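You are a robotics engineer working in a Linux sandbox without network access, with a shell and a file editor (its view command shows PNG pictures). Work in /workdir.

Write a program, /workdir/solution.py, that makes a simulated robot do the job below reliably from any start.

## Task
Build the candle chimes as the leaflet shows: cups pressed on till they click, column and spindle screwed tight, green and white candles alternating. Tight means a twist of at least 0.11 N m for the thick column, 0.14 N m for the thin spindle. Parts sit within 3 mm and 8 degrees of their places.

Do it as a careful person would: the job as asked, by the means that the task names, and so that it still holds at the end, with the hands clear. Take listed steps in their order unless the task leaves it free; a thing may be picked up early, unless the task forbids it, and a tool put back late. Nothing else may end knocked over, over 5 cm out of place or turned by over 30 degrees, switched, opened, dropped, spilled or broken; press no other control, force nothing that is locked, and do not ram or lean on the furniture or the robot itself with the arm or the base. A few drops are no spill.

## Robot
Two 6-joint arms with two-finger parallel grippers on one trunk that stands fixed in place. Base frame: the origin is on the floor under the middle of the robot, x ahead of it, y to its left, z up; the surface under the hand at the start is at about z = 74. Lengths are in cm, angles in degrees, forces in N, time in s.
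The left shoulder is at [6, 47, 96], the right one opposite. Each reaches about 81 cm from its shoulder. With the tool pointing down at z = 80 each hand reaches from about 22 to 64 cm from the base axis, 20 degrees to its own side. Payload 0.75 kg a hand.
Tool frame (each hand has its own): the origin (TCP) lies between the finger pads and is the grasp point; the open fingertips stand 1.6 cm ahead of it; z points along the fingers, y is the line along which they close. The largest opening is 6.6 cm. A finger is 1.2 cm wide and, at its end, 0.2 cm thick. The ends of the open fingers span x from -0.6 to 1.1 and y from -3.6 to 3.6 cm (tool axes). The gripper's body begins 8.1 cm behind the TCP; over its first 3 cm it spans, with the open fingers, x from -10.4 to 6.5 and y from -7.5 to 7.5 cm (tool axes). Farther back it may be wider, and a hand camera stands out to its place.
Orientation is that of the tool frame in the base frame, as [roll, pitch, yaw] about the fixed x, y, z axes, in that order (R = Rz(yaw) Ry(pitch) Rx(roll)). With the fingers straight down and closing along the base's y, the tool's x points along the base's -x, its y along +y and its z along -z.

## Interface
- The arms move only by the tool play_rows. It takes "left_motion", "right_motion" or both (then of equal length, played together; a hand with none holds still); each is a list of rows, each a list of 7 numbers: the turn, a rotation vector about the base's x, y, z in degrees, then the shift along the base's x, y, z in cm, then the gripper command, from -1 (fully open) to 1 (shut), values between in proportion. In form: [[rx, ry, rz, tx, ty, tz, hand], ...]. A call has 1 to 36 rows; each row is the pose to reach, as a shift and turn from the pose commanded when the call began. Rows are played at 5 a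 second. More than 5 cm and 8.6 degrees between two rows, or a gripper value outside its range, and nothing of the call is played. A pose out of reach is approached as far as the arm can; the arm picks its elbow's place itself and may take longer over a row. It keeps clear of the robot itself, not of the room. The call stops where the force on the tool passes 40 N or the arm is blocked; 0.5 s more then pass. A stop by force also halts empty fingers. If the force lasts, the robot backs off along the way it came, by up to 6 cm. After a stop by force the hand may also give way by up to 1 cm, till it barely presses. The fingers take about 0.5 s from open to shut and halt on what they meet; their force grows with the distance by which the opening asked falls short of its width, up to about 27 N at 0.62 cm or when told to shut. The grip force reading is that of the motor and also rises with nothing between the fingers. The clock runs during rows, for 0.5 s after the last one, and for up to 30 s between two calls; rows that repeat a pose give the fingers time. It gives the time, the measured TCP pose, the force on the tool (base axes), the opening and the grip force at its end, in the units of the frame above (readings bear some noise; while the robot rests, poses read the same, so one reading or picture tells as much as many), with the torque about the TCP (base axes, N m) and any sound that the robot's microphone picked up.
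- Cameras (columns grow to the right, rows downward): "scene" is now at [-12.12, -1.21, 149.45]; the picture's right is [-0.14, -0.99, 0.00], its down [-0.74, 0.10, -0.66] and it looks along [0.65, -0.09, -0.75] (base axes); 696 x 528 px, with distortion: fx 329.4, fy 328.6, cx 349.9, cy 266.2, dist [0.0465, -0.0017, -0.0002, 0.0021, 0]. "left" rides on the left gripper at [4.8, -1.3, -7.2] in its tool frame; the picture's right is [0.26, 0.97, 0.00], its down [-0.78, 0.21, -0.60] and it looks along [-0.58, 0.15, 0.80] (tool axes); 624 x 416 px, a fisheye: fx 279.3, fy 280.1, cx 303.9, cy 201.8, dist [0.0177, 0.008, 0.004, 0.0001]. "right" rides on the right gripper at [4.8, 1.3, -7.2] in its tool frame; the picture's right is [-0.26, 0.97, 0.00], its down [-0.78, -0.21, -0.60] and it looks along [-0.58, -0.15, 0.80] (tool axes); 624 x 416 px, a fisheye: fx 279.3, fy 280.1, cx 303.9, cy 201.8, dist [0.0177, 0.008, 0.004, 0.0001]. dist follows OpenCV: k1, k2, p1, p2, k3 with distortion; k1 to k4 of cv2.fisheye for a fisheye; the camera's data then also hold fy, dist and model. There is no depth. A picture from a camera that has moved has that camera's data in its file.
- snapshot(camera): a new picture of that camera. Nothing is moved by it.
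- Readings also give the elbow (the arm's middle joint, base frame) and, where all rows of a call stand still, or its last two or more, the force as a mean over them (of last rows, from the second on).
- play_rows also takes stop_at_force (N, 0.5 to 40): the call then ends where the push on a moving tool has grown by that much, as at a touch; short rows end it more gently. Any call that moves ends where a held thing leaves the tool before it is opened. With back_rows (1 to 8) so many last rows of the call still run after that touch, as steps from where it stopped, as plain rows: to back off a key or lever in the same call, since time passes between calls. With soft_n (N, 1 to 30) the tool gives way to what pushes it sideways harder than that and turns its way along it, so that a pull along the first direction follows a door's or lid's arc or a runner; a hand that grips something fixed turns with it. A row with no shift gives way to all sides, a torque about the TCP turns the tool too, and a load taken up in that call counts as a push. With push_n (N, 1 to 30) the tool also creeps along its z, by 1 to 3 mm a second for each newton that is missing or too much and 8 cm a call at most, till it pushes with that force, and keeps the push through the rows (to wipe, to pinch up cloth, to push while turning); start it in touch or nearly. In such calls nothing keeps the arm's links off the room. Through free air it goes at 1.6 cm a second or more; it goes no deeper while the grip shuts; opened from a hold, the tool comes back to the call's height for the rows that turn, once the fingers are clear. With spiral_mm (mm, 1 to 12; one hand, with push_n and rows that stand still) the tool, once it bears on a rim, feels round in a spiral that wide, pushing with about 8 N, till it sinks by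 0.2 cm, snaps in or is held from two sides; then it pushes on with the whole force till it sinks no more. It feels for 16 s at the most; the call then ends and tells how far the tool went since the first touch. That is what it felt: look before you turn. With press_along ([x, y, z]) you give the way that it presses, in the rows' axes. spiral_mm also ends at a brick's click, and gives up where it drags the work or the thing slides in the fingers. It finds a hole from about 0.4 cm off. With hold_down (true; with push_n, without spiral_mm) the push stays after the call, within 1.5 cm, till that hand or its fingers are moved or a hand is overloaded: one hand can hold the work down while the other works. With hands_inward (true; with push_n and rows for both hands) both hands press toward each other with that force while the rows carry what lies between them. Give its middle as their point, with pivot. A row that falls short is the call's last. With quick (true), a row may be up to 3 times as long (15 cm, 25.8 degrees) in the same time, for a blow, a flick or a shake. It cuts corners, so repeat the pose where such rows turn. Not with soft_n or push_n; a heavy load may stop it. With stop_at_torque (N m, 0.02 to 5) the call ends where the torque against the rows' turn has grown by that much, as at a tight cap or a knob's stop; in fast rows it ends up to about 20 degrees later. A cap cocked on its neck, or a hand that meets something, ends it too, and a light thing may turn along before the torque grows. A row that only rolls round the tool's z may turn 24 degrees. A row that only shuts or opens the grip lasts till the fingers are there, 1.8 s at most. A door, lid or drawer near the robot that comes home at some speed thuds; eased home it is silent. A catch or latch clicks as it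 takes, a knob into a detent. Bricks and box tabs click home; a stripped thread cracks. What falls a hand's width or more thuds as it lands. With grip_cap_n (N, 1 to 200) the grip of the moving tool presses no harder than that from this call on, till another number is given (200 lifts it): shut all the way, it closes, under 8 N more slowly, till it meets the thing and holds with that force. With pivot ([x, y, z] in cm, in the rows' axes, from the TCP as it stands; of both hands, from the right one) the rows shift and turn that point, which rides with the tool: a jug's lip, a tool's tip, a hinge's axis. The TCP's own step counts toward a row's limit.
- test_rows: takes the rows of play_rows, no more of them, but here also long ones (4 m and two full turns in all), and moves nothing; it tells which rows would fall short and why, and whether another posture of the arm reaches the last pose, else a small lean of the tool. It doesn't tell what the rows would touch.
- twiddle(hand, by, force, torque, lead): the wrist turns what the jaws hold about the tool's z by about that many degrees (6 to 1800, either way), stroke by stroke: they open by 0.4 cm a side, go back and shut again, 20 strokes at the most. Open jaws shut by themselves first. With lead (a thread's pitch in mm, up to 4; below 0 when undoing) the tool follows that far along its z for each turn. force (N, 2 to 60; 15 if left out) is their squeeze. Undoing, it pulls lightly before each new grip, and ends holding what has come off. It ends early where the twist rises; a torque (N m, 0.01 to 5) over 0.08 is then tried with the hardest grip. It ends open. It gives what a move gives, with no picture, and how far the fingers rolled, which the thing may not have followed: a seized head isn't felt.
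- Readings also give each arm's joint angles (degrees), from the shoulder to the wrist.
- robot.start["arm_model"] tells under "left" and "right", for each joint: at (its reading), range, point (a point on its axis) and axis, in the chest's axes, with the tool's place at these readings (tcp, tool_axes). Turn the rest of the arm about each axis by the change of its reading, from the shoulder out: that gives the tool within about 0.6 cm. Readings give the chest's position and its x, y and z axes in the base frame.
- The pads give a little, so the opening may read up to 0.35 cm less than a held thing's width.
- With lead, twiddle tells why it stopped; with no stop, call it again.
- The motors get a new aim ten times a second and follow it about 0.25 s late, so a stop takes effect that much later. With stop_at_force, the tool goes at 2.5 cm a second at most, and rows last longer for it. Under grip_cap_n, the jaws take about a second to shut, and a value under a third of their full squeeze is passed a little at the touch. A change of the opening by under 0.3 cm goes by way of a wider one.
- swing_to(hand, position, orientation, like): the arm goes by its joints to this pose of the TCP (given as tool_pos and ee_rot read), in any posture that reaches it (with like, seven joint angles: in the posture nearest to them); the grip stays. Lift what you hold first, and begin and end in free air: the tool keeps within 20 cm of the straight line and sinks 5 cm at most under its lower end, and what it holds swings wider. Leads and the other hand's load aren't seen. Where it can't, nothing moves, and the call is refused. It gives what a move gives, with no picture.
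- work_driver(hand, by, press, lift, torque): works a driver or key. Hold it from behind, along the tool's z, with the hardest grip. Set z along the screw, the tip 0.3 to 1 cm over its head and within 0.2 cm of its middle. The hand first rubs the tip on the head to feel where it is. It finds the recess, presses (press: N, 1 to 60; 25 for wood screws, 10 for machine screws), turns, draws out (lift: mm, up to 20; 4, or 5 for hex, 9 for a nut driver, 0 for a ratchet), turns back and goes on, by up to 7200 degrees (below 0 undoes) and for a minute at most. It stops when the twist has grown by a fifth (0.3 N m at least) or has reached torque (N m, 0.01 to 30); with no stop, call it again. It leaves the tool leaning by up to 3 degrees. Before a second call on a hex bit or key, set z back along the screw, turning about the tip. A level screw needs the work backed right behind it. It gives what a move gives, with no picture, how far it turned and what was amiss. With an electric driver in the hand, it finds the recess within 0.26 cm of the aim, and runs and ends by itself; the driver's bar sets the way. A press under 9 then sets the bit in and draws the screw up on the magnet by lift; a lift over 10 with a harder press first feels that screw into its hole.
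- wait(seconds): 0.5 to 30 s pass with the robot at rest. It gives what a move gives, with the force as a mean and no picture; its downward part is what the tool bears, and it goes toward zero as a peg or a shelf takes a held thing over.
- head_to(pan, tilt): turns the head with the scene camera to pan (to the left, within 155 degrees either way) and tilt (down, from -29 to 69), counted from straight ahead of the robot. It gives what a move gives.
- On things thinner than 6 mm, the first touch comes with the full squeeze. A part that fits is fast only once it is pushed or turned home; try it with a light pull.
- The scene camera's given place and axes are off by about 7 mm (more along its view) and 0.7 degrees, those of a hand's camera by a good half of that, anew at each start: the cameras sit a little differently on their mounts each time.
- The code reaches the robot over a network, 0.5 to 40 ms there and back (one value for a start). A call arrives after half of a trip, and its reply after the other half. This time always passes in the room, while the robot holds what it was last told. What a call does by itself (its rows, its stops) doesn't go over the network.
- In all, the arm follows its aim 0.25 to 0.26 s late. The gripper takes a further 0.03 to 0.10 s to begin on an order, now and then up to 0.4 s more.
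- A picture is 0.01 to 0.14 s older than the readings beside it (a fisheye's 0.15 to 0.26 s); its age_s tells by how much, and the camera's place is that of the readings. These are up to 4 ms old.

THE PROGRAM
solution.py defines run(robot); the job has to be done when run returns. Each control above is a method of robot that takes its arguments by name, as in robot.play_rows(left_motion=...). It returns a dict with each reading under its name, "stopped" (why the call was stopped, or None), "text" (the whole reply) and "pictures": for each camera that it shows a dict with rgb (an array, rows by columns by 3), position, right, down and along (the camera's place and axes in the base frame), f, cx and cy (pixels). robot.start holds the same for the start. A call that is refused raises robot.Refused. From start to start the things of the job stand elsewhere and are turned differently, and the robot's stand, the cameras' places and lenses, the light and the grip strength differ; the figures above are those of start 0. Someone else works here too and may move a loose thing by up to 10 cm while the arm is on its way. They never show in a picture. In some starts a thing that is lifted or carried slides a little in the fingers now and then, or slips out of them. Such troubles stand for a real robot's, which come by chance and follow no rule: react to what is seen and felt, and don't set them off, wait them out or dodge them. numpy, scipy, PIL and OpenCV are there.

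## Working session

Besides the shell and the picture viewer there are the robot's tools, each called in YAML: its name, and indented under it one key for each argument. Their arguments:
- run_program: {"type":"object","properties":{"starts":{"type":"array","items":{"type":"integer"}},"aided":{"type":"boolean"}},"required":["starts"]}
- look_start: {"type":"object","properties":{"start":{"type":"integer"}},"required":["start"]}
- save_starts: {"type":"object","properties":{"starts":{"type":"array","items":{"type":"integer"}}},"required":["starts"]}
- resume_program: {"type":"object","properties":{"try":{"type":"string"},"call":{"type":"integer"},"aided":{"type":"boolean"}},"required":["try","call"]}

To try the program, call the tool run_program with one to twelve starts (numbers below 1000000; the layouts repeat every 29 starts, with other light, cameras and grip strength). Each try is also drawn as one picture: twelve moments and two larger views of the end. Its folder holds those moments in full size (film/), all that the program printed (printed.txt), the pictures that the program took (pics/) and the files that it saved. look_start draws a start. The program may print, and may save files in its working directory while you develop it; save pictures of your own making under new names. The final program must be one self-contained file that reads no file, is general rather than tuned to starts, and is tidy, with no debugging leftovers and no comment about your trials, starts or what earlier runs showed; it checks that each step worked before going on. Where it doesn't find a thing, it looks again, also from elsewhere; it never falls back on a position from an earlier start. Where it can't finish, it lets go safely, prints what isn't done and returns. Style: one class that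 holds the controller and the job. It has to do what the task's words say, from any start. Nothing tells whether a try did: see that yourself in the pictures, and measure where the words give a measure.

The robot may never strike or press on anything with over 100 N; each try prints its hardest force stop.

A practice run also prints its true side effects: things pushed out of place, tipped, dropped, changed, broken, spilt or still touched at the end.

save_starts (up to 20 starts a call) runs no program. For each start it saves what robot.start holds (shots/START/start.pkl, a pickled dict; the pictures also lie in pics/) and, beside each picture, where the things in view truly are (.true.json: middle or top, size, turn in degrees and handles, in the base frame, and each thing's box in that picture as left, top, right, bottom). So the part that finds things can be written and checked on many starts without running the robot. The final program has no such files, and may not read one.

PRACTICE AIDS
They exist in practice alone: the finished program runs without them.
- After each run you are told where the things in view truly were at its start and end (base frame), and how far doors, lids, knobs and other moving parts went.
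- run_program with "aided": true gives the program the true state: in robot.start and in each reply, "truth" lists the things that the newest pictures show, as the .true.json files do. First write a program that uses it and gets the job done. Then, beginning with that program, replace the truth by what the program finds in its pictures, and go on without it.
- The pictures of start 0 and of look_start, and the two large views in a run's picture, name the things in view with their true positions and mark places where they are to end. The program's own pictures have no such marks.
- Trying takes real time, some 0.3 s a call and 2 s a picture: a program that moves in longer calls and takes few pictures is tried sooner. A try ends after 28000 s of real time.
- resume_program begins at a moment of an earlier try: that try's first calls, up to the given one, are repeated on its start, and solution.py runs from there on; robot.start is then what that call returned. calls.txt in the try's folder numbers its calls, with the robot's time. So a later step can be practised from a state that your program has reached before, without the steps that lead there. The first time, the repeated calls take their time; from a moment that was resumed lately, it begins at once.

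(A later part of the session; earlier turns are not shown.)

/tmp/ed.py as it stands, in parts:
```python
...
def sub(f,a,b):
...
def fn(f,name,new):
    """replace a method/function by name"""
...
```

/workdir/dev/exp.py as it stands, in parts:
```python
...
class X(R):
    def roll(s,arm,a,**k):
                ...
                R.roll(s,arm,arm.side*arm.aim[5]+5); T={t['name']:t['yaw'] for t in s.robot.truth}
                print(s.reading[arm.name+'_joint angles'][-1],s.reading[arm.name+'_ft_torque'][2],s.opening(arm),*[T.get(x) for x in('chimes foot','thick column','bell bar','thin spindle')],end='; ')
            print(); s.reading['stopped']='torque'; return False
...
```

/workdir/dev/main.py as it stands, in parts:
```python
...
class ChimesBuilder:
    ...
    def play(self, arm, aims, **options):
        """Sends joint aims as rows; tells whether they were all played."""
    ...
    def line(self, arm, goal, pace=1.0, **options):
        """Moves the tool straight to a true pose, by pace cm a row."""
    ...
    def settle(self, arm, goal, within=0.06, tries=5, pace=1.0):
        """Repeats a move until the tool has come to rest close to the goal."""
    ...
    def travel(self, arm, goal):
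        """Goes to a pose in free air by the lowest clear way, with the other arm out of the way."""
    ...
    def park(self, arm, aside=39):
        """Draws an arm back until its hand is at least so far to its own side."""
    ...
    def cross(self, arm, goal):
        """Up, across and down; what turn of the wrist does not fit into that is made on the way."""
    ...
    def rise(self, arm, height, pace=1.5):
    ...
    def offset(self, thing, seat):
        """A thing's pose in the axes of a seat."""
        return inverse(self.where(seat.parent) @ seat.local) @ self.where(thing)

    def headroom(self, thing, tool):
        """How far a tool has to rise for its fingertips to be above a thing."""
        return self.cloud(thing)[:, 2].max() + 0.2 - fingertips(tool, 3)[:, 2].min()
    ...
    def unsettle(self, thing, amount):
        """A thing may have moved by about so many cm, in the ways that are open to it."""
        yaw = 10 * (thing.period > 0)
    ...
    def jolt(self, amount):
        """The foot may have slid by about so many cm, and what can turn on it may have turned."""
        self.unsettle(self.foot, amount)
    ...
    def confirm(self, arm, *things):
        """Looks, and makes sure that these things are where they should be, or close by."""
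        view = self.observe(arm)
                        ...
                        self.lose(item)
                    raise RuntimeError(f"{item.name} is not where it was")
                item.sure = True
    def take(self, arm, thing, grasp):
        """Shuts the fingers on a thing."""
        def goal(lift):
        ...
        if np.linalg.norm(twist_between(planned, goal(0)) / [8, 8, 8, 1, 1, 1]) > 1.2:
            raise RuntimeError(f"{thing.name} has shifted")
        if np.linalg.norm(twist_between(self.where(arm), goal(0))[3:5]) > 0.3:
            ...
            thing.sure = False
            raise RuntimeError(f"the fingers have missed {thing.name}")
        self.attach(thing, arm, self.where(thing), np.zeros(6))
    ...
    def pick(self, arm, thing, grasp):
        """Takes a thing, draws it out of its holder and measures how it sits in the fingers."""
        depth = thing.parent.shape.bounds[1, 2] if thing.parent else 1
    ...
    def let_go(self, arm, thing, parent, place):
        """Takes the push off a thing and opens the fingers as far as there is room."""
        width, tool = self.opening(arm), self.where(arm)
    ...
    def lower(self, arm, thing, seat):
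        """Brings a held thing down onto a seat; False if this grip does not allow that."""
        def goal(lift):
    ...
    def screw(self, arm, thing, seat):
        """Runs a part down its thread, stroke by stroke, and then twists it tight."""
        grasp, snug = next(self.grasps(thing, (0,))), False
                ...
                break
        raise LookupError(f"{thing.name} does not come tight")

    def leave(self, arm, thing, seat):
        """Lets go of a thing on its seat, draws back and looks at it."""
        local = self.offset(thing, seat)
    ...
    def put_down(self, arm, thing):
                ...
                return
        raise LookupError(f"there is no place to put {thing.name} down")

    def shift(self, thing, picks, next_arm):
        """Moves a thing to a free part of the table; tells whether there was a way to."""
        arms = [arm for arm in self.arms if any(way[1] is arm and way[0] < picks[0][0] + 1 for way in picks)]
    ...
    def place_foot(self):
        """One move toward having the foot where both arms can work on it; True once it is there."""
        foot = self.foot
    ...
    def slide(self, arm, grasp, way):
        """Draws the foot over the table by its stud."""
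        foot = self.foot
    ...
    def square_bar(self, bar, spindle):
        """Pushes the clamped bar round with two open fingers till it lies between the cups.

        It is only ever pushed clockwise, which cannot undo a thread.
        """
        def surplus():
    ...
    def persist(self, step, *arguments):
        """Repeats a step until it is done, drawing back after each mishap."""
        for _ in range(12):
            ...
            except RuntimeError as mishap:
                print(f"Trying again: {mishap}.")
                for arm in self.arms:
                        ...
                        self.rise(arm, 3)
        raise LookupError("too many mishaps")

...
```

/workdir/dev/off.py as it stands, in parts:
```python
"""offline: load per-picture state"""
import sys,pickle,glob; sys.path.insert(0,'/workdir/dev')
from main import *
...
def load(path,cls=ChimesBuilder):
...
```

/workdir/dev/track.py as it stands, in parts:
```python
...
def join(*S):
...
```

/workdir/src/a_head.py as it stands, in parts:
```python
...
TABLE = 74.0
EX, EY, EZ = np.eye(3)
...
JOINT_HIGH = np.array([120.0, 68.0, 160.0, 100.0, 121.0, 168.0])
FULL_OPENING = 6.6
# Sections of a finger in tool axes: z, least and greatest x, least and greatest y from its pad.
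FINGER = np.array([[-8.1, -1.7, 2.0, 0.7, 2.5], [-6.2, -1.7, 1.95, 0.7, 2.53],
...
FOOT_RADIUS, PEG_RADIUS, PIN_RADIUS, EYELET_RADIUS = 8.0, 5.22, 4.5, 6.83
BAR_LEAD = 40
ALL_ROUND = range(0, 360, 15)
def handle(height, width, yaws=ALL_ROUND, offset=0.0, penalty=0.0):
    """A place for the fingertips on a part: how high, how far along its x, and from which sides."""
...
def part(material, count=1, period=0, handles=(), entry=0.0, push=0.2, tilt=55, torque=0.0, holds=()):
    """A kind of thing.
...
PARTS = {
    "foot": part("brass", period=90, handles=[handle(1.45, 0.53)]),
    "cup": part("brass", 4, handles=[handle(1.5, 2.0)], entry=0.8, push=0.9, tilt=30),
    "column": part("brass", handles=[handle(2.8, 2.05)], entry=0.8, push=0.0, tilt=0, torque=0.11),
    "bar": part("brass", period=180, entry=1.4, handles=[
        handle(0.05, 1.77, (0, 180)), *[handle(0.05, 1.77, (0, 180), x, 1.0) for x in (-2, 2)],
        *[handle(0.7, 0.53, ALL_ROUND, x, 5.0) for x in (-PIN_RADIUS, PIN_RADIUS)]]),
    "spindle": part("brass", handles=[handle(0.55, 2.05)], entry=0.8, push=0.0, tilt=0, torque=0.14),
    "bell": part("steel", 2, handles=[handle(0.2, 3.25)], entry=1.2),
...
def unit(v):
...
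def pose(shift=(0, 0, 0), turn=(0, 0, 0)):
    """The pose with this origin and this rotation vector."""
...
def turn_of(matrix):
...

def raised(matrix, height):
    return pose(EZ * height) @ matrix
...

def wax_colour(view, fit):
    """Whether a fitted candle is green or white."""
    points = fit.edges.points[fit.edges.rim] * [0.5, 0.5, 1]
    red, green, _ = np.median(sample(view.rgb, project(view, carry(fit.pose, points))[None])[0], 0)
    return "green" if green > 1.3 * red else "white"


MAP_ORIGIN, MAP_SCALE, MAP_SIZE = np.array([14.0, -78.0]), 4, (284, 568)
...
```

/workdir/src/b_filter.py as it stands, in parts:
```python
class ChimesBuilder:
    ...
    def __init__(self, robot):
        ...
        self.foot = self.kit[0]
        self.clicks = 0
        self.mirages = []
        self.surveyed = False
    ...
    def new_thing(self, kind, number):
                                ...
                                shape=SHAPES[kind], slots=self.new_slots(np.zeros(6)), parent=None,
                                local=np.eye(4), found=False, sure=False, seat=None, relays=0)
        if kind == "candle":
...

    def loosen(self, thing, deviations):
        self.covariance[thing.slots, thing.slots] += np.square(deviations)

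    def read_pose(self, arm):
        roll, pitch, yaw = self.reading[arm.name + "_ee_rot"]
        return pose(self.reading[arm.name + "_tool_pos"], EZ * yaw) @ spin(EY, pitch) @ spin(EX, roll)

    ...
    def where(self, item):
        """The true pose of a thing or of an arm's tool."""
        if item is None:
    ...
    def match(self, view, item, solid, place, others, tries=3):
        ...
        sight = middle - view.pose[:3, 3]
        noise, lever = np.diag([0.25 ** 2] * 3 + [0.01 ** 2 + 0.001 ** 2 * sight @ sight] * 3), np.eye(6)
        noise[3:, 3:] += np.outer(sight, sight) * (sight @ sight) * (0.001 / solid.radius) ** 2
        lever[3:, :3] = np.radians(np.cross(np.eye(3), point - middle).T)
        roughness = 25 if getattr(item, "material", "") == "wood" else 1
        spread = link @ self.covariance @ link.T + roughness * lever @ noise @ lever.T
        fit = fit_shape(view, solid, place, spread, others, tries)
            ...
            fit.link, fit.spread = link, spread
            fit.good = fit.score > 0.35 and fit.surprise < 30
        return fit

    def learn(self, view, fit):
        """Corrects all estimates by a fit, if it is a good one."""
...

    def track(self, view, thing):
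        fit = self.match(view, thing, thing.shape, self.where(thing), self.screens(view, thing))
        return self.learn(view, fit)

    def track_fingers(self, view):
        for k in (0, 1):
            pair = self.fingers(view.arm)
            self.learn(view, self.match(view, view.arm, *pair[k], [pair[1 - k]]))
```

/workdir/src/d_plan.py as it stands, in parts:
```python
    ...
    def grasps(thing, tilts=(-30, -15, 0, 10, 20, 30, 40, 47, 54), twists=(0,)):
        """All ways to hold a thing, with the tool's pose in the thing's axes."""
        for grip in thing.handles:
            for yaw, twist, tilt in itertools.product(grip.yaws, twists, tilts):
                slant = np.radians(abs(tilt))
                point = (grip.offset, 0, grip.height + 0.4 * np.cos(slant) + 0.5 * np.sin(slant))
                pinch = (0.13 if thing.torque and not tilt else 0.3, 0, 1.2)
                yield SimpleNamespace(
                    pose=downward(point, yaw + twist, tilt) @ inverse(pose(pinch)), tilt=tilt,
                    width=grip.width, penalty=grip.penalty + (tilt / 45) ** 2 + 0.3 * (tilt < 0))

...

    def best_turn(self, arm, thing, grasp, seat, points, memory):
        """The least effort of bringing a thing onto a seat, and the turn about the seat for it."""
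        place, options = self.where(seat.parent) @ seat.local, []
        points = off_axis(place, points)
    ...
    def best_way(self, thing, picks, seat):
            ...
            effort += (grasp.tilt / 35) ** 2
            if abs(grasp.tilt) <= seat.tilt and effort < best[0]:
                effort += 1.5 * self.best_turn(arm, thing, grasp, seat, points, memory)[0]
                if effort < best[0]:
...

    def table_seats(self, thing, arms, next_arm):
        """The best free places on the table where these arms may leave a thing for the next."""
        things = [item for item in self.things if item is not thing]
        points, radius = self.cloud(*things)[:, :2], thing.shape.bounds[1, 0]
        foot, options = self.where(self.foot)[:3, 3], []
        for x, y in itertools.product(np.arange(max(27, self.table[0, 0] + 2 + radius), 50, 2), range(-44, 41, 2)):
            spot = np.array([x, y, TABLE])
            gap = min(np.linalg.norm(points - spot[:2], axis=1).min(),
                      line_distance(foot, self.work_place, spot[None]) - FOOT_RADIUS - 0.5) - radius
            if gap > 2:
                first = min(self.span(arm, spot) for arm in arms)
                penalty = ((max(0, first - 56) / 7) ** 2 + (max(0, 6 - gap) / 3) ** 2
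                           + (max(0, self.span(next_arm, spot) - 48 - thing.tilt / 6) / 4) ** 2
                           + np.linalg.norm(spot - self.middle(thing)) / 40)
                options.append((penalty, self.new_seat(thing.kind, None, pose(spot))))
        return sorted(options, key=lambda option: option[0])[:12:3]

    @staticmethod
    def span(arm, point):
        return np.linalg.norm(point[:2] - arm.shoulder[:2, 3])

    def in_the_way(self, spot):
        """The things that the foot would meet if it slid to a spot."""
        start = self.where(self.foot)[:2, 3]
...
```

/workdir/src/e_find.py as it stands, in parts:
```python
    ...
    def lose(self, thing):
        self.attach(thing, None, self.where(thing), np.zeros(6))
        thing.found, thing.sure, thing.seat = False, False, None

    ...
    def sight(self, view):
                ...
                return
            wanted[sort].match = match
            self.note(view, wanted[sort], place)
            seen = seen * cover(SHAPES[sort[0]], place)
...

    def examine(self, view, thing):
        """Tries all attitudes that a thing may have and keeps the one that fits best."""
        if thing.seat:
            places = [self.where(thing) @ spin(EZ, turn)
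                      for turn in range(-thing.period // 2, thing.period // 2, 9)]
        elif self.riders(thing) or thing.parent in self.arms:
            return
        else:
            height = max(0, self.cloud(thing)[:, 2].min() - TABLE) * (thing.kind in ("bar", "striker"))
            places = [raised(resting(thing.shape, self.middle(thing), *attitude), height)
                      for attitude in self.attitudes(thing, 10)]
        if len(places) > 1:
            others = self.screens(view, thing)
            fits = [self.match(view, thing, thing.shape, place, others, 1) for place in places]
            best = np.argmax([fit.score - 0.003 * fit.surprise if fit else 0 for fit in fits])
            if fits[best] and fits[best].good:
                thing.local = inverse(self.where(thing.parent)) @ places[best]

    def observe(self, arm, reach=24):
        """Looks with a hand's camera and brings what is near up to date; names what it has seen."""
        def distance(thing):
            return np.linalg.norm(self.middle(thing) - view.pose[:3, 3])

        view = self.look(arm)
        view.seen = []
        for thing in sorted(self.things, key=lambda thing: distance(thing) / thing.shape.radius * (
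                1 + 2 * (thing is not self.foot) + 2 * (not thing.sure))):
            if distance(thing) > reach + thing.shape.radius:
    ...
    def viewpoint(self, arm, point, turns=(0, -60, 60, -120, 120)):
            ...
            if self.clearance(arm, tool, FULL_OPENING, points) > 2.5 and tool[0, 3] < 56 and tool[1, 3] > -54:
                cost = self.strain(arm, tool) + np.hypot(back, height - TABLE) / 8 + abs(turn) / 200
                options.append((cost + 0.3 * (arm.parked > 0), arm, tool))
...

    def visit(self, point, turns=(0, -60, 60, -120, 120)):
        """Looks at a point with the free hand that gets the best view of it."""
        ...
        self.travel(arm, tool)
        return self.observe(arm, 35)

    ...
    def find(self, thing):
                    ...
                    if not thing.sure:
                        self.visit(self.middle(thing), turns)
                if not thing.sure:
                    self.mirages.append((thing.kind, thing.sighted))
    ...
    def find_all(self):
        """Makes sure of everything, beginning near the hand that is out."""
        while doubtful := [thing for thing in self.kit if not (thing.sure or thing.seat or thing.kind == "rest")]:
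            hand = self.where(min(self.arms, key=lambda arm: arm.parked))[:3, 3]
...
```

```bash
cd /workdir; cp -r src dev/src_032; cat > src/f_job.py <<'E'

    # ---- Handling parts ----

    @staticmethod
    def new_seat(kind, parent, shift, turns=None, material=None):
        """A place for a part on another or on the table, with a penalty for each turn about it."""
        seat = SimpleNamespace(kind=kind, parent=parent, local=pose(shift), material=material,
                               turns=turns or dict.fromkeys(ALL_ROUND, 0), entry=0, tilt=55)
        if parent:
            seat.entry, seat.tilt = PARTS[kind].entry, PARTS[kind].tilt
        seat.threaded = bool(parent and PARTS[kind].torque)
        return seat

    def occupant(self, seat):
        return next((thing for thing in self.kit if thing.seat is seat), None)

    def offset(self, thing, seat):
        """A thing's pose in the axes of a seat."""
        return inverse(self.where(seat)) @ self.where(thing)

    def headroom(self, thing, tool):
        """How far a tool has to rise for its fingertips to be above a thing."""
        return self.cloud(thing)[:, 2].max() + 0.2 - fingertips(tool, 3)[:, 2].min()

    @staticmethod
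    def is_fast(thing):
        return bool(thing.seat) and thing.kind in ("cup", "column", "bar", "spindle")

    def unsettle(self, thing, amount):
        """A thing may have moved by about so many cm, in the ways that are open to it."""
        yaw = 10 * (thing.period > 0)
        if thing.parent in self.arms:
            ways = [10, 20, yaw, 0.8, 0.5, 0.8]
        elif self.is_fast(thing):
            ways = [0, 0, yaw, 0, 0, 0]
        elif thing.seat:
            ways = [5, 5, 3 * yaw, 0.2, 0.2, 0.3]
        elif lean(self.where(thing)) > 4 or thing.parent:
            ways = [6, 6, 10, 1, 1, 0.3]
        else:
            ways = [0, 0, yaw, 1, 1, 0]
        self.loosen(thing, np.multiply(ways, amount))

    def jolt(self, amount):
        """The foot may have slid by about so many cm, and what can turn on it may have turned."""
        self.unsettle(self.foot, amount)
        for thing in self.kit:
            if thing.seat and thing.period and not (thing.kind == "bar" and self.riders(thing)):
                self.loosen(thing, [0.5, 0.5, 4, 0, 0, 0])
                thing.turned = True

    def confirm(self, arm, *things):
        """Looks, and makes sure that these things are where they should be, or close by."""
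        view = self.observe(arm)
        for thing in things:
            for item in reversed(list(self.lineage(thing))):
                if thing in view.seen or item in view.seen:
                    continue
                self.unsettle(item, 0.7)
                if item.parent is arm or item is self.foot:
                    self.examine(view, item)
                fit = self.track(view, item)
                hinted = item.parent is arm or item.seat
                item.sure = (not fit or fit.good or fit.edges.share < 0.25 or self.is_fast(item)
                             or bool(hinted) and fit.score > 0.27)
                if not item.sure:
                    if not hinted:
                        self.lose(item)
                    raise RuntimeError(f"{item.name} is not where it was")

    def take(self, arm, thing, grasp):
        """Shuts the fingers on a thing."""
        def goal(lift):
            return raised(self.where(thing) @ grasp.pose, lift)

        planned = goal(0)
        headroom = self.headroom(thing, planned)
        arm.opening = grasp.width + 1.6
        self.travel(arm, goal(headroom + 2.5))
        self.unsettle(thing, 0.15)
        self.confirm(arm, thing)
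        if np.linalg.norm(twist_between(planned, goal(0)) / [8, 8, 8, 1, 1, 1]) > 1.2:
            raise RuntimeError(f"{thing.name} has shifted")
        if np.linalg.norm(twist_between(self.where(arm), goal(0))[3:5]) > 0.3:
            self.settle(arm, goal(headroom + 1), 0.3)
        self.line(arm, goal(0.8), 1.5, rest=1)
        self.unsettle(thing, 0.03)
        self.confirm(arm, thing)
        self.settle(arm, goal(0), 0.1 if thing.torque else 0.13, pace=0.4)
        self.shut(arm, thing, grasp)
        self.attach(thing, arm, self.where(thing), np.zeros(6))
        self.unsettle(thing, 0.15)

    def shut(self, arm, thing, grasp):
        if abs(self.grip(arm, 0) - grasp.width) > min(0.5, 0.6 * grasp.width):
            self.grip(arm, grasp.width + 1.6)
            self.unsettle(thing, 0.7)
            thing.sure = False
            raise RuntimeError(f"the fingers have missed {thing.name}")

    def pick(self, arm, thing, grasp):
        """Takes a thing, draws it out of its holder and measures how it sits in the fingers."""
        depth = thing.parent.shape.bounds[1, 2] if thing.parent else max(1, thing.entry - 0.7)
        self.take(arm, thing, grasp)
        self.rise(arm, depth + 1.5, 0.8)
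        self.confirm(arm, thing)

    def let_go(self, arm, thing, parent, place):
        """Takes the push off a thing and opens the fingers as far as there is room."""
        width, tool = self.opening(arm), self.where(arm)
        points = off_axis(place, self.obstacles(thing))
        points = points[points[:, 2] > fingertips(tool, width)[:, 2].min() + 0.1]
        self.attach(thing, parent, place, np.zeros(6))
        if parent and (thing.kind == "cup" or thing.tight):
            # The grip is eased first, so that the hand cannot undo what it has made fast.
            arm.opening = width + 0.45
            self.play(arm, [arm.aim])
        self.grip(arm, arm.opening, 1)
        self.grip(arm, width + (1.6 if self.clearance(arm, tool, width + 1.6, points) > 0.6 else 0.9))

    def misfit(self, arm, thing, seat, amount):
        """Looks how far a held thing is beside and above a seat; both may have moved a little."""
        self.unsettle(thing, amount)
        for item in self.lineage(seat.parent):
            self.unsettle(item, amount / 3)
        self.confirm(arm, thing, seat.parent)
        x, y, z = self.offset(thing, seat)[:3, 3]
        return np.hypot(x, y), z

    def lower(self, arm, thing, seat):
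        """Brings a held thing down onto a seat; False if this grip does not allow that."""
        def goal(lift):
            return raised(self.where(seat) @ trial @ spin(EZ, turn) @ inverse(thing.local), lift)

        grasp = SimpleNamespace(pose=inverse(thing.local), width=self.opening(arm))
        effort, turn = self.best_turn(arm, grasp, seat, self.obstacles(thing), {})
        if effort == np.inf or seat.threaded and (lean(thing.local) < 175 or grasp.width < 1.5):
            return False
        # After two misses it is tried a little beside the seat's middle, each time on another side.
        trial = pose(spin(EZ, 137 * thing.misses)[:3, 0] * 0.14 * (thing.misses > 1))
        if seat.threaded:
            turn += arm.side * self.joints_for(arm, goal(0))[5] + 155
        self.travel(arm, goal(seat.entry + 2))
        self.misfit(arm, thing, seat, 0.15)
        if np.linalg.norm(turn_of(thing.local @ grasp.pose)) > 7:
            raise RuntimeError(f"{thing.name} has turned in the fingers")
        if seat.parent is None:
            self.line(arm, goal(-0.15), 0.4, free=False)
            return True
        self.settle(arm, goal(seat.entry + 0.7), 0.2, 3)
        self.misfit(arm, thing, seat, 0.03)
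        self.settle(arm, goal(seat.entry + 0.5), 0.1, 4)
        if self.press(arm, thing, seat, goal):
            return True
        thing.misses += 1
        self.rise(arm, seat.entry + 1 - self.offset(thing, seat)[2, 3], 0.6)
        self.jolt(0.1)
        self.misfit(arm, thing, seat, 0.15)
        raise RuntimeError(f"{thing.name} has not gone onto its seat")

    def press(self, arm, thing, seat, goal):
        """Pushes a held thing home in stages, each only if it has entered; tells if it got there."""
        clicks = self.clicks
        stages = [seat.entry - 0.9] * (seat.entry > 1) + [-thing.push - more for more in (0, 0.5, 0.9)]
        for stage in stages:
            self.line(arm, goal(stage), 0.5 if seat.entry - stage > 4 else 0.3, free=False)
            if thing.kind == "cup" and self.clicks > clicks:
                return True
            aside, above = self.misfit(arm, thing, seat, 0.08)
            if seat.threaded:
                return aside < 0.17 and above < seat.entry + 0.1
            if aside > 0.4 or above > seat.entry - 0.3:
                return False
            if thing.kind != "cup" and above < (0.45 if stage == stages[-1] else 0.25) and stage <= 0:
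                return True
        return False

    def screw(self, arm, thing, seat):
        """Runs a part down its thread, stroke by stroke, and then twists it tight."""
        grasp, snug = next(self.grasps(thing, (0,))), False
        height = self.offset(thing, seat)[2, 3]
        for _ in range(16):
            self.attach(thing, seat.parent, raised(self.where(seat), height), np.zeros(6))
            thing.seat = seat
            if snug:
                twist = self.tighten(arm, thing.torque + 0.1)
                thing.tight, snug = twist > thing.torque, twist > 0.05
                if thing.tight:
                    return
            else:
                snug = not all(self.roll(arm, angle, stop_at_torque=0.09) and self.twist(arm) < 0.08
                               for angle in (0, 163) if angle > arm.side * arm.aim[5])
            self.let_go(arm, thing, seat.parent, raised(self.where(thing), -min(0.09, height)))
            self.roll(arm, -163)
            self.loosen(thing, [0.5, 0.5, 0, 0.02, 0.02, 0.06])
            self.jolt(0.3)
            self.confirm(arm, self.foot, thing)
            height, yaw = self.offset(thing, seat)[2, 3], heading(-self.where(arm)[:2, 0])
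            point = self.where(thing)[:3, 3] + EZ * grasp.pose[2, 3]
            self.settle(arm, downward(point, yaw) @ pose(-EX * (0.27 if snug else 0.13)), 0.1, 4)
            self.shut(arm, thing, grasp)
        raise LookupError(f"{thing.name} does not come tight")

    def twist(self, arm):
        """The clockwise torque that the hand puts on a thing, with the wrist's friction taken off."""
        return -self.read_pose(arm)[:3, 2] @ self.reading[arm.name + "_ft_torque"] - WRIST_FRICTION

    def tighten(self, arm, enough):
        """Twists on in small steps and gives the greatest twist felt.

        A stop on torque would not do here: the wrist springs back from it and undoes the thread.
        """
        greatest = 0
        for _ in range(12):
            self.roll(arm, arm.side * arm.aim[5] + 7)
            greatest = max(greatest, self.twist(arm))
            if greatest > enough or self.opening(arm) < 1.85:
                break
        return greatest

    def leave(self, arm, thing, seat):
        """Lets go of a thing on its seat, draws back and looks at it."""
        local, clicks = self.offset(thing, seat), self.clicks
        shift = local[:3, 3] * (0 if seat.parent else [1, 1, 0])
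        place = self.where(seat) @ pose(shift, EZ * heading(local[:2, 0]) * (thing.period > 0))
        self.let_go(arm, thing, seat.parent, place)
        if seat.parent:
            thing.seat = seat
            self.loosen(thing, np.multiply([1.5, 1.5, 0, 0.06, 0.06, 0.15], 1 - 0.6 * self.is_fast(thing)))
            self.jolt(0.25 if thing.torque else 0.05)
        else:
            self.tie(thing, self.dependence(arm, place[:3, 3]) * np.c_[[0, 0, thing.period > 0, 1, 1, 0]])
            self.unsettle(thing, 0.2)
        self.rise(arm, self.headroom(thing, self.where(arm)) + 1.5, 1.2)
        if thing.kind == "cup" and self.clicks < clicks:
            self.unseat(thing)
        self.confirm(arm, thing)

    def unseat(self, thing):
        self.attach(thing, None, self.where(thing), [2, 2, 2, 0.1, 0.1, 0.1])
        thing.seat = None

    def sits_well(self, thing):
        local, middle = self.offset(thing, thing.seat), EZ * thing.shape.middle[2]
        return np.linalg.norm(carry(local, middle) - middle) < 0.3 and lean(local) < 8

    def put_down(self, arm, *seats):
        """Leaves what a hand holds on a free part of the table, standing if that can be done."""
        thing = self.load(arm)
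        seats = [*seats, *(seat for _, seat in self.table_seats(thing, [arm], arm))]
        for seat in seats:
            if thing.sure and thing.kind != "striker" and self.lower(arm, thing, seat):
                self.leave(arm, thing, seat)
                return
        points, tools = self.obstacles(thing), []
        for seat, tilt in itertools.product(seats, range(-30, 55, 10)):
            tool = downward(seat.local[:3, 3], heading((seat.local - arm.shoulder)[:2, 3]), tilt)
            lowest = np.r_[carry(tool @ thing.local, thing.shape.cloud), fingertips(tool, 3)][:, 2].min()
            tool = raised(tool, TABLE + 0.2 - lowest)
            if self.effort(arm, tool, FULL_OPENING, 4, points) < 2:
                tools.append(tool)
        if not tools:
            raise LookupError(f"there is no place to put {thing.name} down")
        tool = min(tools, key=lambda tool: round(carry(tool @ thing.local, thing.shape.middle)[2], 1))
        self.travel(arm, raised(tool, 4))
        self.line(arm, tool, 0.5, free=False)
        self.let_go(arm, thing, None, self.where(thing))
        self.lose(thing)
        self.rise(arm, 6)

    def shift(self, thing, picks, next_arm):
        """Moves a thing to a free part of the table; tells whether there was a way to."""
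        arms = [arm for arm in self.arms if any(way[1] is arm and way[0] < picks[0][0] + 1 for way in picks)]
        ways = [(*self.best_way(thing, picks, seat), penalty, seat)
                for penalty, seat in self.table_seats(thing, arms, next_arm)]
        effort, arm, grasp, _, seat = min(ways, key=lambda way: way[0] + way[3], default=[np.inf] * 5)
        if effort == np.inf:
            return next_arm is not picks[0][1] and self.shift(thing, picks, picks[0][1])
        self.pick(arm, thing, grasp)
        self.put_down(arm, seat)
        return True

    # ---- The steps of the leaflet ----

    def take_stock(self, seat=None):
        """Frees the hands of all but a part for this seat, and makes sure of everything in doubt."""
        for arm in self.arms:
            thing = self.load(arm)
            if thing and not (thing.sure and seat and self.suits(thing, seat)):
                self.put_down(arm)
        self.find_all()

    @staticmethod
    def suits(thing, seat):
        return thing.kind == seat.kind and seat.material in (None, thing.material) and not thing.seat

    def place_foot(self):
        """One move toward having the foot where both arms can work on it; True once it is there."""
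        foot = self.foot
        self.take_stock()
        self.work_place = self.choose_work_place()
        way = self.work_place - self.where(foot)[:3, 3]
        if np.linalg.norm(way) > 1.5 and foot.relays < 3:
            screwing = min(self.arms, key=lambda arm: self.span(arm, self.work_place))
            for thing in self.in_the_way(self.work_place):
                picks = self.picks(thing)
                if picks and self.shift(thing, picks, screwing if thing.torque else picks[0][1]):
                    return False
            points = self.obstacles(foot, *self.riders(foot))
            places = [pose(way * share) @ self.where(foot) for share in np.linspace(0.2, 1, 5)]
            options = [(effort + sum(self.effort(arm, place @ grasp.pose, 2, 3, points) for place in places) / 3,
                        arm, grasp) for effort, arm, grasp in self.picks(foot)]
            effort, arm, grasp = min(options, key=lambda option: option[0], default=[np.inf] * 3)
            if effort < np.inf:
                self.slide(arm, grasp, way)
                return False
        self.work_place = None
        return True

    def slide(self, arm, grasp, way):
        """Draws the foot over the table by its stud."""
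        foot = self.foot
        self.take(arm, foot, grasp)
        self.line(arm, pose(way + 0.8 * unit(way) - 0.2 * EZ) @ self.where(arm), 0.8, free=False)
        foot.relays += 1
        self.let_go(arm, foot, None, resting(foot.shape, self.middle(foot), heading(self.where(foot)[:2, 0])))
        self.unsettle(foot, 0.5)
        foot.sure = False
        self.rise(arm, 7)
        self.observe(arm)

    def prepare(self, seat):
        """Chooses a part, arm and grasp for a seat; None if it first had to move the part nearer."""
        self.take_stock()
        spot = self.where(seat)[:3, 3]
        things = sorted((thing for thing in self.things if self.suits(thing, seat)),
                        key=lambda thing: (-thing.relays, np.linalg.norm(self.middle(thing) - spot)))
        for thing in things:
            picks = self.picks(thing)
            effort, arm, grasp = self.best_way(thing, picks, seat)
            if picks and effort > picks[0][0] + 3 and thing.kind != "striker" and thing.relays < 5:
                any_pick = [(grasp.penalty, arm, grasp) for grasp in self.grasps(thing) for arm in self.arms]
                least, next_arm, _ = self.best_way(thing, any_pick, seat)
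                detour = 3 + 5 * thing.relays + 4 * (thing.kind == "candle")
                if effort > picks[0][0] + least + detour and self.shift(thing, picks, next_arm):
                    thing.relays += 1
                    return None
            if effort < np.inf:
                return arm, thing, grasp
        raise LookupError(f"no hand can bring a {seat.kind} to its seat")

    def fill(self, seat):
        """One move toward having a part on a seat."""
        self.take_stock(seat)
        arm = next((arm for arm in self.arms if self.load(arm)), None)
        thing = self.occupant(seat)
        if thing:
            effort, arm, grasp = self.best_way(thing, self.picks(thing), seat)
            if effort == np.inf:
                raise LookupError(f"no hand can get at {thing.name}")
            self.take(arm, thing, grasp)
        else:
            if not arm:
                if not (plan := self.prepare(seat)):
                    return
                self.pick(*plan)
                arm = plan[0]
            thing = self.load(arm)
            if not self.lower(arm, thing, seat):
                self.put_down(arm)
                return
        if seat.threaded:
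            self.screw(arm, thing, seat)
        self.leave(arm, thing, seat)

    def is_done(self, seat):
        thing = self.occupant(seat)
        return thing and (thing.tight or not seat.threaded)

    def fill_seats(self):
        """One move toward having a part on each seat so far; True once they all sit well."""
        for seat in self.seats:
            thing = self.occupant(seat)
            if thing and thing.sure and not self.riders(thing) and not self.sits_well(thing):
                if not (thing.kind == "cup" or seat.threaded or self.seats[-1].kind == "spindle"):
                    self.unseat(thing)
            if not self.is_done(seat):
                self.fill(seat)
                return False
        certain = all(self.occupant(seat).sure for seat in self.seats)
        self.take_stock()
        return certain

    def square_bar(self, bar, spindle):
        """Pushes the clamped bar round with two open fingers till it lies between the cups.

        It is only ever pushed clockwise, which cannot undo a thread.
        """
        def surplus():
            return (heading(self.offset(bar, bar.seat)[:2, 0]) + 6) % 90 - 6

        self.take_stock()
        if surplus() < 4 + 3 * bar.relays:
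            return True
        bar.relays += 1
        arm = min(self.arms, key=lambda arm: self.span(arm, self.middle(bar)) + 2 * (arm.parked > 0))
        tool = min((downward(self.where(bar)[:3, 3], heading(self.where(bar)[:2, 0]) + turn)
                    @ pose((-0.3, 0, -1.6)) for turn in (-30, 150)),
                   key=lambda tool: abs(arm.side * self.joints_for(arm, tool)[5] + 65))
        arm.opening = 5.4
        self.travel(arm, raised(tool, 11))
        self.settle(arm, raised(tool, 2), 0.25, pace=1.5)
        self.settle(arm, tool, 0.1, pace=0.5)
        self.grip(arm, arm.opening, 1)
        slack = 24
        for _ in range(4):
            self.roll(arm, arm.side * arm.aim[5] + surplus() + slack, stop_at_torque=0.45)
            self.jolt(0.2)
            self.confirm(arm, self.foot, bar)
            slack = 0
            if surplus() < 2.5:
                break
        self.roll(arm, arm.side * arm.aim[5] - 20)
        self.rise(arm, self.headroom(spindle, self.where(arm)) + 1.5)
        self.jolt(0.05)
        self.confirm(arm, self.foot, bar)
        return False

    def persist(self, step, *arguments):
        """Repeats a step until it is done, drawing back after each mishap."""
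        for _ in range(16):
            try:
                if step(*arguments):
                    return
            except (RuntimeError, self.robot.Refused) as mishap:
                print(f"Trying again: {mishap}.")
                self.draw_back()
        raise LookupError("too many mishaps")

    def draw_back(self):
        """Opens and raises a hand that is at work and carries nothing."""
        for arm in self.arms:
            if not arm.parked and not self.load(arm):
                self.grip(arm, arm.opening or self.opening(arm) + 1.6)
                self.rise(arm, 3)

    def mount(self, kind, parent, shift, turns=None, material=None):
        seat = self.new_seat(kind, parent, shift, turns, material)
        self.seats.append(seat)
        self.persist(self.fill_seats)
        return self.occupant(seat)

    def build(self):
        foot = self.foot
        crosswise = {turn: 1.5 * abs(np.cos(np.radians(turn))) ** 0.3 for turn in ALL_ROUND}
        self.persist(self.survey)
        self.persist(self.place_foot)
        pegs = [carry(spin(EZ, angle), [PEG_RADIUS, 0, 0.8]) for angle in range(45, 360, 90)]
        side = min(self.arms, key=lambda arm: arm.parked).side
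        cups = [self.mount("cup", foot, peg)
                for peg in sorted(pegs, key=lambda peg: side * carry(self.where(foot), peg)[1])]
        # Once the column stands, the foot cannot be drawn by its stud, nor can a hand reach across it.
        self.persist(self.place_foot)
        self.persist(self.prepare, self.new_seat("spindle", foot, EZ * 8.2))
        column = self.mount("column", foot, EZ * 1.4)
        # The bar is to lie between the cups, in the direction that leaves most room for the candles.
        # It is laid on short of that, since the spindle draws it along as it comes tight.
        toward = heading(carry(inverse(self.where(column)), self.arms[0].shoulder[:3, 3]))
        bar = self.mount("bar", column, EZ * 6.2, {
            turn + BAR_LEAD: 3 * np.sin(np.radians(turn - toward)) ** 2 for turn in range(0, 360, 90)})
        spindle = self.mount("spindle", column, EZ * 6.8)
        self.persist(self.square_bar, bar, spindle)
        for x in (-PIN_RADIUS, PIN_RADIUS):
            self.mount("bell", bar, (x, 0, 0.6))
        for cup in cups:
            angle = heading(carry(inverse(self.where(bar)), self.middle(cup)))
            self.mount("candle", cup, EZ * 1.3, material="green" if angle % 180 < 90 else "white")
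        wheel = self.mount("wheel", spindle, EZ * 6.4, {
            turn + heading(bar.local[:2, 0]): penalty for turn, penalty in crosswise.items()})
        for x in (-EYELET_RADIUS, EYELET_RADIUS):
            self.mount("striker", wheel, (x, 0, -5.3), crosswise)
        for thing in self.kit:
            thing.sure = thing.sure and (not thing.seat or self.is_fast(thing))
        self.persist(self.fill_seats)

    def clear_hands(self):
        self.draw_back()
        for arm in sorted(self.arms, key=lambda arm: arm.parked):
            if self.load(arm):
                self.put_down(arm)
            self.park(arm)
        return True

    def work(self):
        """Does the whole job; where it cannot, it leaves things safe and says what is missing."""
        for phase in (self.build, lambda: self.persist(self.clear_hands)):
            try:
                phase()
            except (LookupError, self.robot.Refused) as trouble:
                print(f"Cannot go on: {trouble}.")
        undone = [thing.name for thing in self.kit
                  if thing.entry and not (thing.seat and self.is_done(thing.seat))]
        print(f"Not done: {', '.join(undone)}." if undone else "The chimes are built.")


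def run(robot):
    ChimesBuilder(robot).work()
E
cat > /tmp/e.py <<'E'
import sys; sys.path.insert(0,'/workdir/dev')
from ed import *
sub('a_head.py','FULL_OPENING = 6.6\n','FULL_OPENING, PINCH, WRIST_FRICTION = 6.6, np.array([0.3, 0.0, 1.2]), 0.06\n')
fn('a_head.py','wax_colour','''
def wax_colour(view, fit):
    """Whether a fitted candle is green or white; None if it looks like brass or wood."""
    points = fit.edges.points[fit.edges.rim] * [0.5, 0.5, 1]
    red, green, blue = np.median(sample(view.rgb, project(view, carry(fit.pose, points))[None])[0], 0)
    return "green" if green > 1.3 * red else "white" if blue > 0.45 * red else None
''')
sub('b_filter.py','''        self.clicks = 0
''','''        self.seats = []
        self.clicks = 0
''')
sub('b_filter.py','''local=np.eye(4), found=False, sure=False, seat=None, relays=0)''','''local=np.eye(4), found=False, sure=False, turned=False, seat=None,
                                tight=False, relays=0, misses=0)''')
fn('b_filter.py','loosen','''
    def loosen(self, thing, deviations):
        """Makes a thing's pose less certain; a held thing turns about the fingertips."""
        ways = lever(thing.local[:3, 3] - PINCH) if thing.parent in self.arms else np.eye(6)
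        self.covariance[np.ix_(thing.slots, thing.slots)] += ways * np.square(deviations) @ ways.T
''')
sub('a_head.py','''def raised(''','''def lever(offset):
    """Turns a twist about a point into the same twist about another, so far from it."""
    matrix = np.eye(6)
    matrix[3:, :3] = np.radians(np.cross(np.eye(3), offset).T)
    return matrix


def raised(''')
sub('b_filter.py','''        noise, lever = np.diag([0.25 ** 2] * 3 + [0.01 ** 2 + 0.001 ** 2 * sight @ sight] * 3), np.eye(6)
''','''        noise = np.diag([0.25 ** 2] * 3 + [0.01 ** 2 + 0.001 ** 2 * sight @ sight] * 3)
''')
sub('b_filter.py','''        lever[3:, :3] = np.radians(np.cross(np.eye(3), point - middle).T)
''','''        noise = lever(point - middle) @ noise @ lever(point - middle).T
''')
sub('b_filter.py','roughness * lever @ noise @ lever.T','roughness * noise')
sub('b_filter.py','''            fit.good = fit.score > 0.35 and fit.surprise < 30
''','''            fit.good = fit.score > 0.35 and fit.surprise < 30
            if fit.good and solid is SHAPES["candle"]:
                fit.good = wax_colour(view, fit) is not None
''')
sub('b_filter.py','"""The true pose of a thing or of an arm\'s tool."""','"""The true pose of a thing, of a seat or of an arm\'s tool."""')
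fn('b_filter.py','track','''
    def track(self, view, thing):
        """Fits a thing where it should be, and a held one also where it may have slid to."""
        arguments = view, thing, thing.shape, self.where(thing), self.screens(view, thing)
        fit = self.match(*arguments)
        if fit and thing.parent in self.arms:
            firm = self.covariance.copy()
            self.unsettle(thing, 0.5)
            slid = self.match(*arguments)
            if slid and slid.good and (slid.score > fit.score + 0.06 or not fit.good):
                fit = slid
            else:
                self.covariance = firm
        return self.learn(view, fit)
''')
sub('d_plan.py','''                pinch = (0.13 if thing.torque and not tilt else 0.3, 0, 1.2)
''','''                pinch = PINCH - 0.17 * EX * (thing.torque > 0 and tilt == 0 and not grip.penalty)
''')
sub('d_plan.py','0.3 * (tilt < 0))','(0.3 + 2.5 * slender) * (tilt < 0))')
sub('d_plan.py','''        for grip in thing.handles:
''','''        # With the fingers tilted back, the camera sees a slender part end-on and cannot tell its lean.
        slender = thing.kind in ("candle", "striker")
        for grip in thing.handles:
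''')
sub('d_plan.py','def best_turn(self, arm, thing, grasp,','def best_turn(self, arm, grasp,')
sub('d_plan.py','self.best_turn(arm, thing, grasp,','self.best_turn(arm, grasp,')
sub('d_plan.py','self.where(seat.parent) @ seat.local, []','self.where(seat), []')
sub('d_plan.py','''            if abs(grasp.tilt) <= seat.tilt and effort < best[0]:''','''            if abs(grasp.tilt) <= seat.tilt and effort < best[0] and not (seat.threaded and grasp.penalty):''')
fn('d_plan.py','table_seats','''
    def table_seats(self, thing, arms, next_arm):
        """Free places on the table, with penalties, where these arms may leave a thing for the next."""
        points = self.cloud(*[item for item in self.things if item is not thing])[:, :2]
        radius, foot, options = thing.shape.bounds[1, 0], self.where(self.foot)[:3, 3], []
        work_place = foot if self.work_place is None else self.work_place
        for x in np.arange(max(27, self.table[0, 0] + 2 + radius), 54, 2):
            for y in range(-44, 41, 2):
                spot = np.array([x, y, TABLE])
                gap = min(np.linalg.norm(points - spot[:2], axis=1).min(),
                          line_distance(foot, work_place, spot[None]) - FOOT_RADIUS - 0.5) - radius
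                if gap > 2:
                    first = min(self.span(arm, spot) for arm in arms)
                    options.append(((max(0, first - 56) / 7) ** 2 + (max(0, 6 - gap) / 3) ** 2
                                    + (max(0, self.span(next_arm, spot) - 48 - thing.tilt / 6) / 4) ** 2
                                    + np.linalg.norm(spot - self.middle(thing)) / 40, spot))
        chosen = []
        for penalty, spot in sorted(options, key=lambda option: option[0]):
            if len(chosen) < 6 and all(np.linalg.norm(spot - other) > 3.9 and penalty < least + 6
                                       for least, other in chosen):
                chosen.append((penalty, spot))
        return [(penalty, self.new_seat(thing.kind, None, spot)) for penalty, spot in chosen]
''')
sub('a_head.py','''    "column": part("brass", handles=[handle(2.8, 2.05)], entry=0.8, push=0.0, tilt=0, torque=0.11),''','''    "column": part("brass", entry=0.8, push=0.0, tilt=0, torque=0.11, handles=[
        handle(2.8, 2.05), handle(6.3, 0.55, penalty=6.0)]),''')
sub('a_head.py','''    "spindle": part("brass", handles=[handle(0.55, 2.05)], entry=0.8, push=0.0, tilt=0, torque=0.14),''','''    "spindle": part("brass", entry=0.8, push=0.0, tilt=0, torque=0.14, handles=[
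        handle(0.55, 2.05), handle(6.6, 0.48, penalty=4.0)]),''')
sub('e_find.py','''            wanted[sort].match = match
''','')
sub('e_find.py','''        thing.found, thing.sure, thing.seat = False, False, None''','''        thing.found, thing.sure, thing.tight, thing.seat = False, False, False, None''')
fn('e_find.py','examine','''
    def examine(self, view, thing):
        """Tries all attitudes that a thing may have and keeps the one that fits best."""
        def merit(place):
            thing.local = inverse(self.where(thing.parent)) @ place
            fits = [self.match(view, item, item.shape, self.where(item), self.screens(view, item), 1)
                    for item in group]
            return np.mean([fit.score - 0.003 * fit.surprise for fit in fits if fit] or [0])

        now, group = self.where(thing), [thing]
        if thing is self.foot:
            group = [item for item in self.kit if thing in self.lineage(item)]
        if thing.parent in self.arms:
            pinch = self.where(thing.parent) @ pose(PINCH)
            places = [pinch @ spin(EY, turn) @ inverse(pinch) @ now for turn in range(-80, 81, 20)]
        elif thing.seat or self.riders(thing):
            half = 180 if len(group) > 1 else thing.period // 2
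            places = [now @ spin(EZ, turn) for turn in range(-half, half, 9)]
        else:
            height = max(0, self.cloud(thing)[:, 2].min() - TABLE) * (thing.kind in ("bar", "striker"))
            places = [raised(resting(thing.shape, self.middle(thing), *attitude), height)
                      for attitude in self.attitudes(thing, 10)]
        if len(places) > 1:
            merits = [merit(place) - np.linalg.norm(turn_of(place @ inverse(now))) / 9000 for place in places]
            best = places[np.argmax(merits)] if max(merits) > max(0.33, merit(now)) else now
            thing.local = inverse(self.where(thing.parent)) @ best
''')
fn('e_find.py','observe','''
    def observe(self, arm, reach=24, target=None):
        """Looks with a hand's camera and brings what is near up to date; names what it has seen."""
        def distance(thing):
            return np.linalg.norm(self.middle(thing) - view.pose[:3, 3])

        view = self.look(arm)
        view.seen = []
        for thing in sorted(self.things, key=lambda thing: distance(thing) / thing.shape.radius * (
                1 + 2 * (thing is not self.foot) + 2 * (thing.turned or not thing.sure))):
            if distance(thing) > reach + thing.shape.radius:
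                continue
            edges = outline(view, thing.shape, self.where(thing), self.screens(view, thing))
            plain = edges and edges.share > (0.25 if thing.seat else 0.6) and (
                thing is target or distance(thing) < 26 + 2 * thing.shape.radius)
            if not edges or not (thing.sure or plain or thing is self.foot):
                continue
            if thing.turned or not thing.sure:
                self.examine(view, thing)
            fit = self.track(view, thing)
            if fit and fit.good:
                thing.sure, thing.turned = thing.sure or plain, False
                view.seen.append(thing)
                if thing.kind == "candle" and plain and not thing.seat:
                    thing.material = wax_colour(view, fit) or thing.material
            elif plain and not thing.seat and thing.parent not in self.arms:
                thing.sure = False
        if not self.surveyed:
            self.sight(view)
        return view
''')
sub('e_find.py','''cost = self.strain(arm, tool) + np.hypot(back, height - TABLE) / 8 + abs(turn) / 200''','''distance = np.linalg.norm(carry(tool, arm.mount[:3, 3]) - point)
                cost = self.strain(arm, tool) + distance / 8 + (distance > 28) + abs(turn) / 200''')
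sub('e_find.py','def visit(self, point, turns=(0, -60, 60, -120, 120)):','def visit(self, point, turns=(0, -60, 60, -120, 120), target=None):')
sub('e_find.py','return self.observe(arm, 35)','return self.observe(arm, 38, target)')
sub('e_find.py','self.visit(self.middle(thing), turns)\n','self.visit(self.middle(thing), turns, thing)\n')
sub('e_find.py','not (thing.sure or thing.seat or thing.kind == "rest")','not thing.sure and thing.kind != "rest"')
E
python3 /tmp/e.py; sh dev/build.sh; python3 -c "
import sys; sys.path.insert(0,'dev'); import main"; cat dev/sc.py
```

```text
from off import *
import json
def start(k):
    st=pickle.load(open(f'/workdir/shots/{k}/start.pkl','rb')); s=ChimesBuilder(SimpleNamespace(start=st)); v=s.view_of(st['pictures']['scene'],None)
    T=json.load(open(f'/workdir/shots/{k}/pics/000_scene.true.json')); T=T if isinstance(T,list) else T['things']
    return s,v,T
if __name__=='__main__':
    ims=[]
    for k in range(0,29,2):
        s,v,T=start(k); c=project(v,np.array([[45,-8,74.]]))[0]; ims.append(crop(v.rgb,c,480,220,1.2,False))
    mont(ims,3,tags=range(0,29,2))
```

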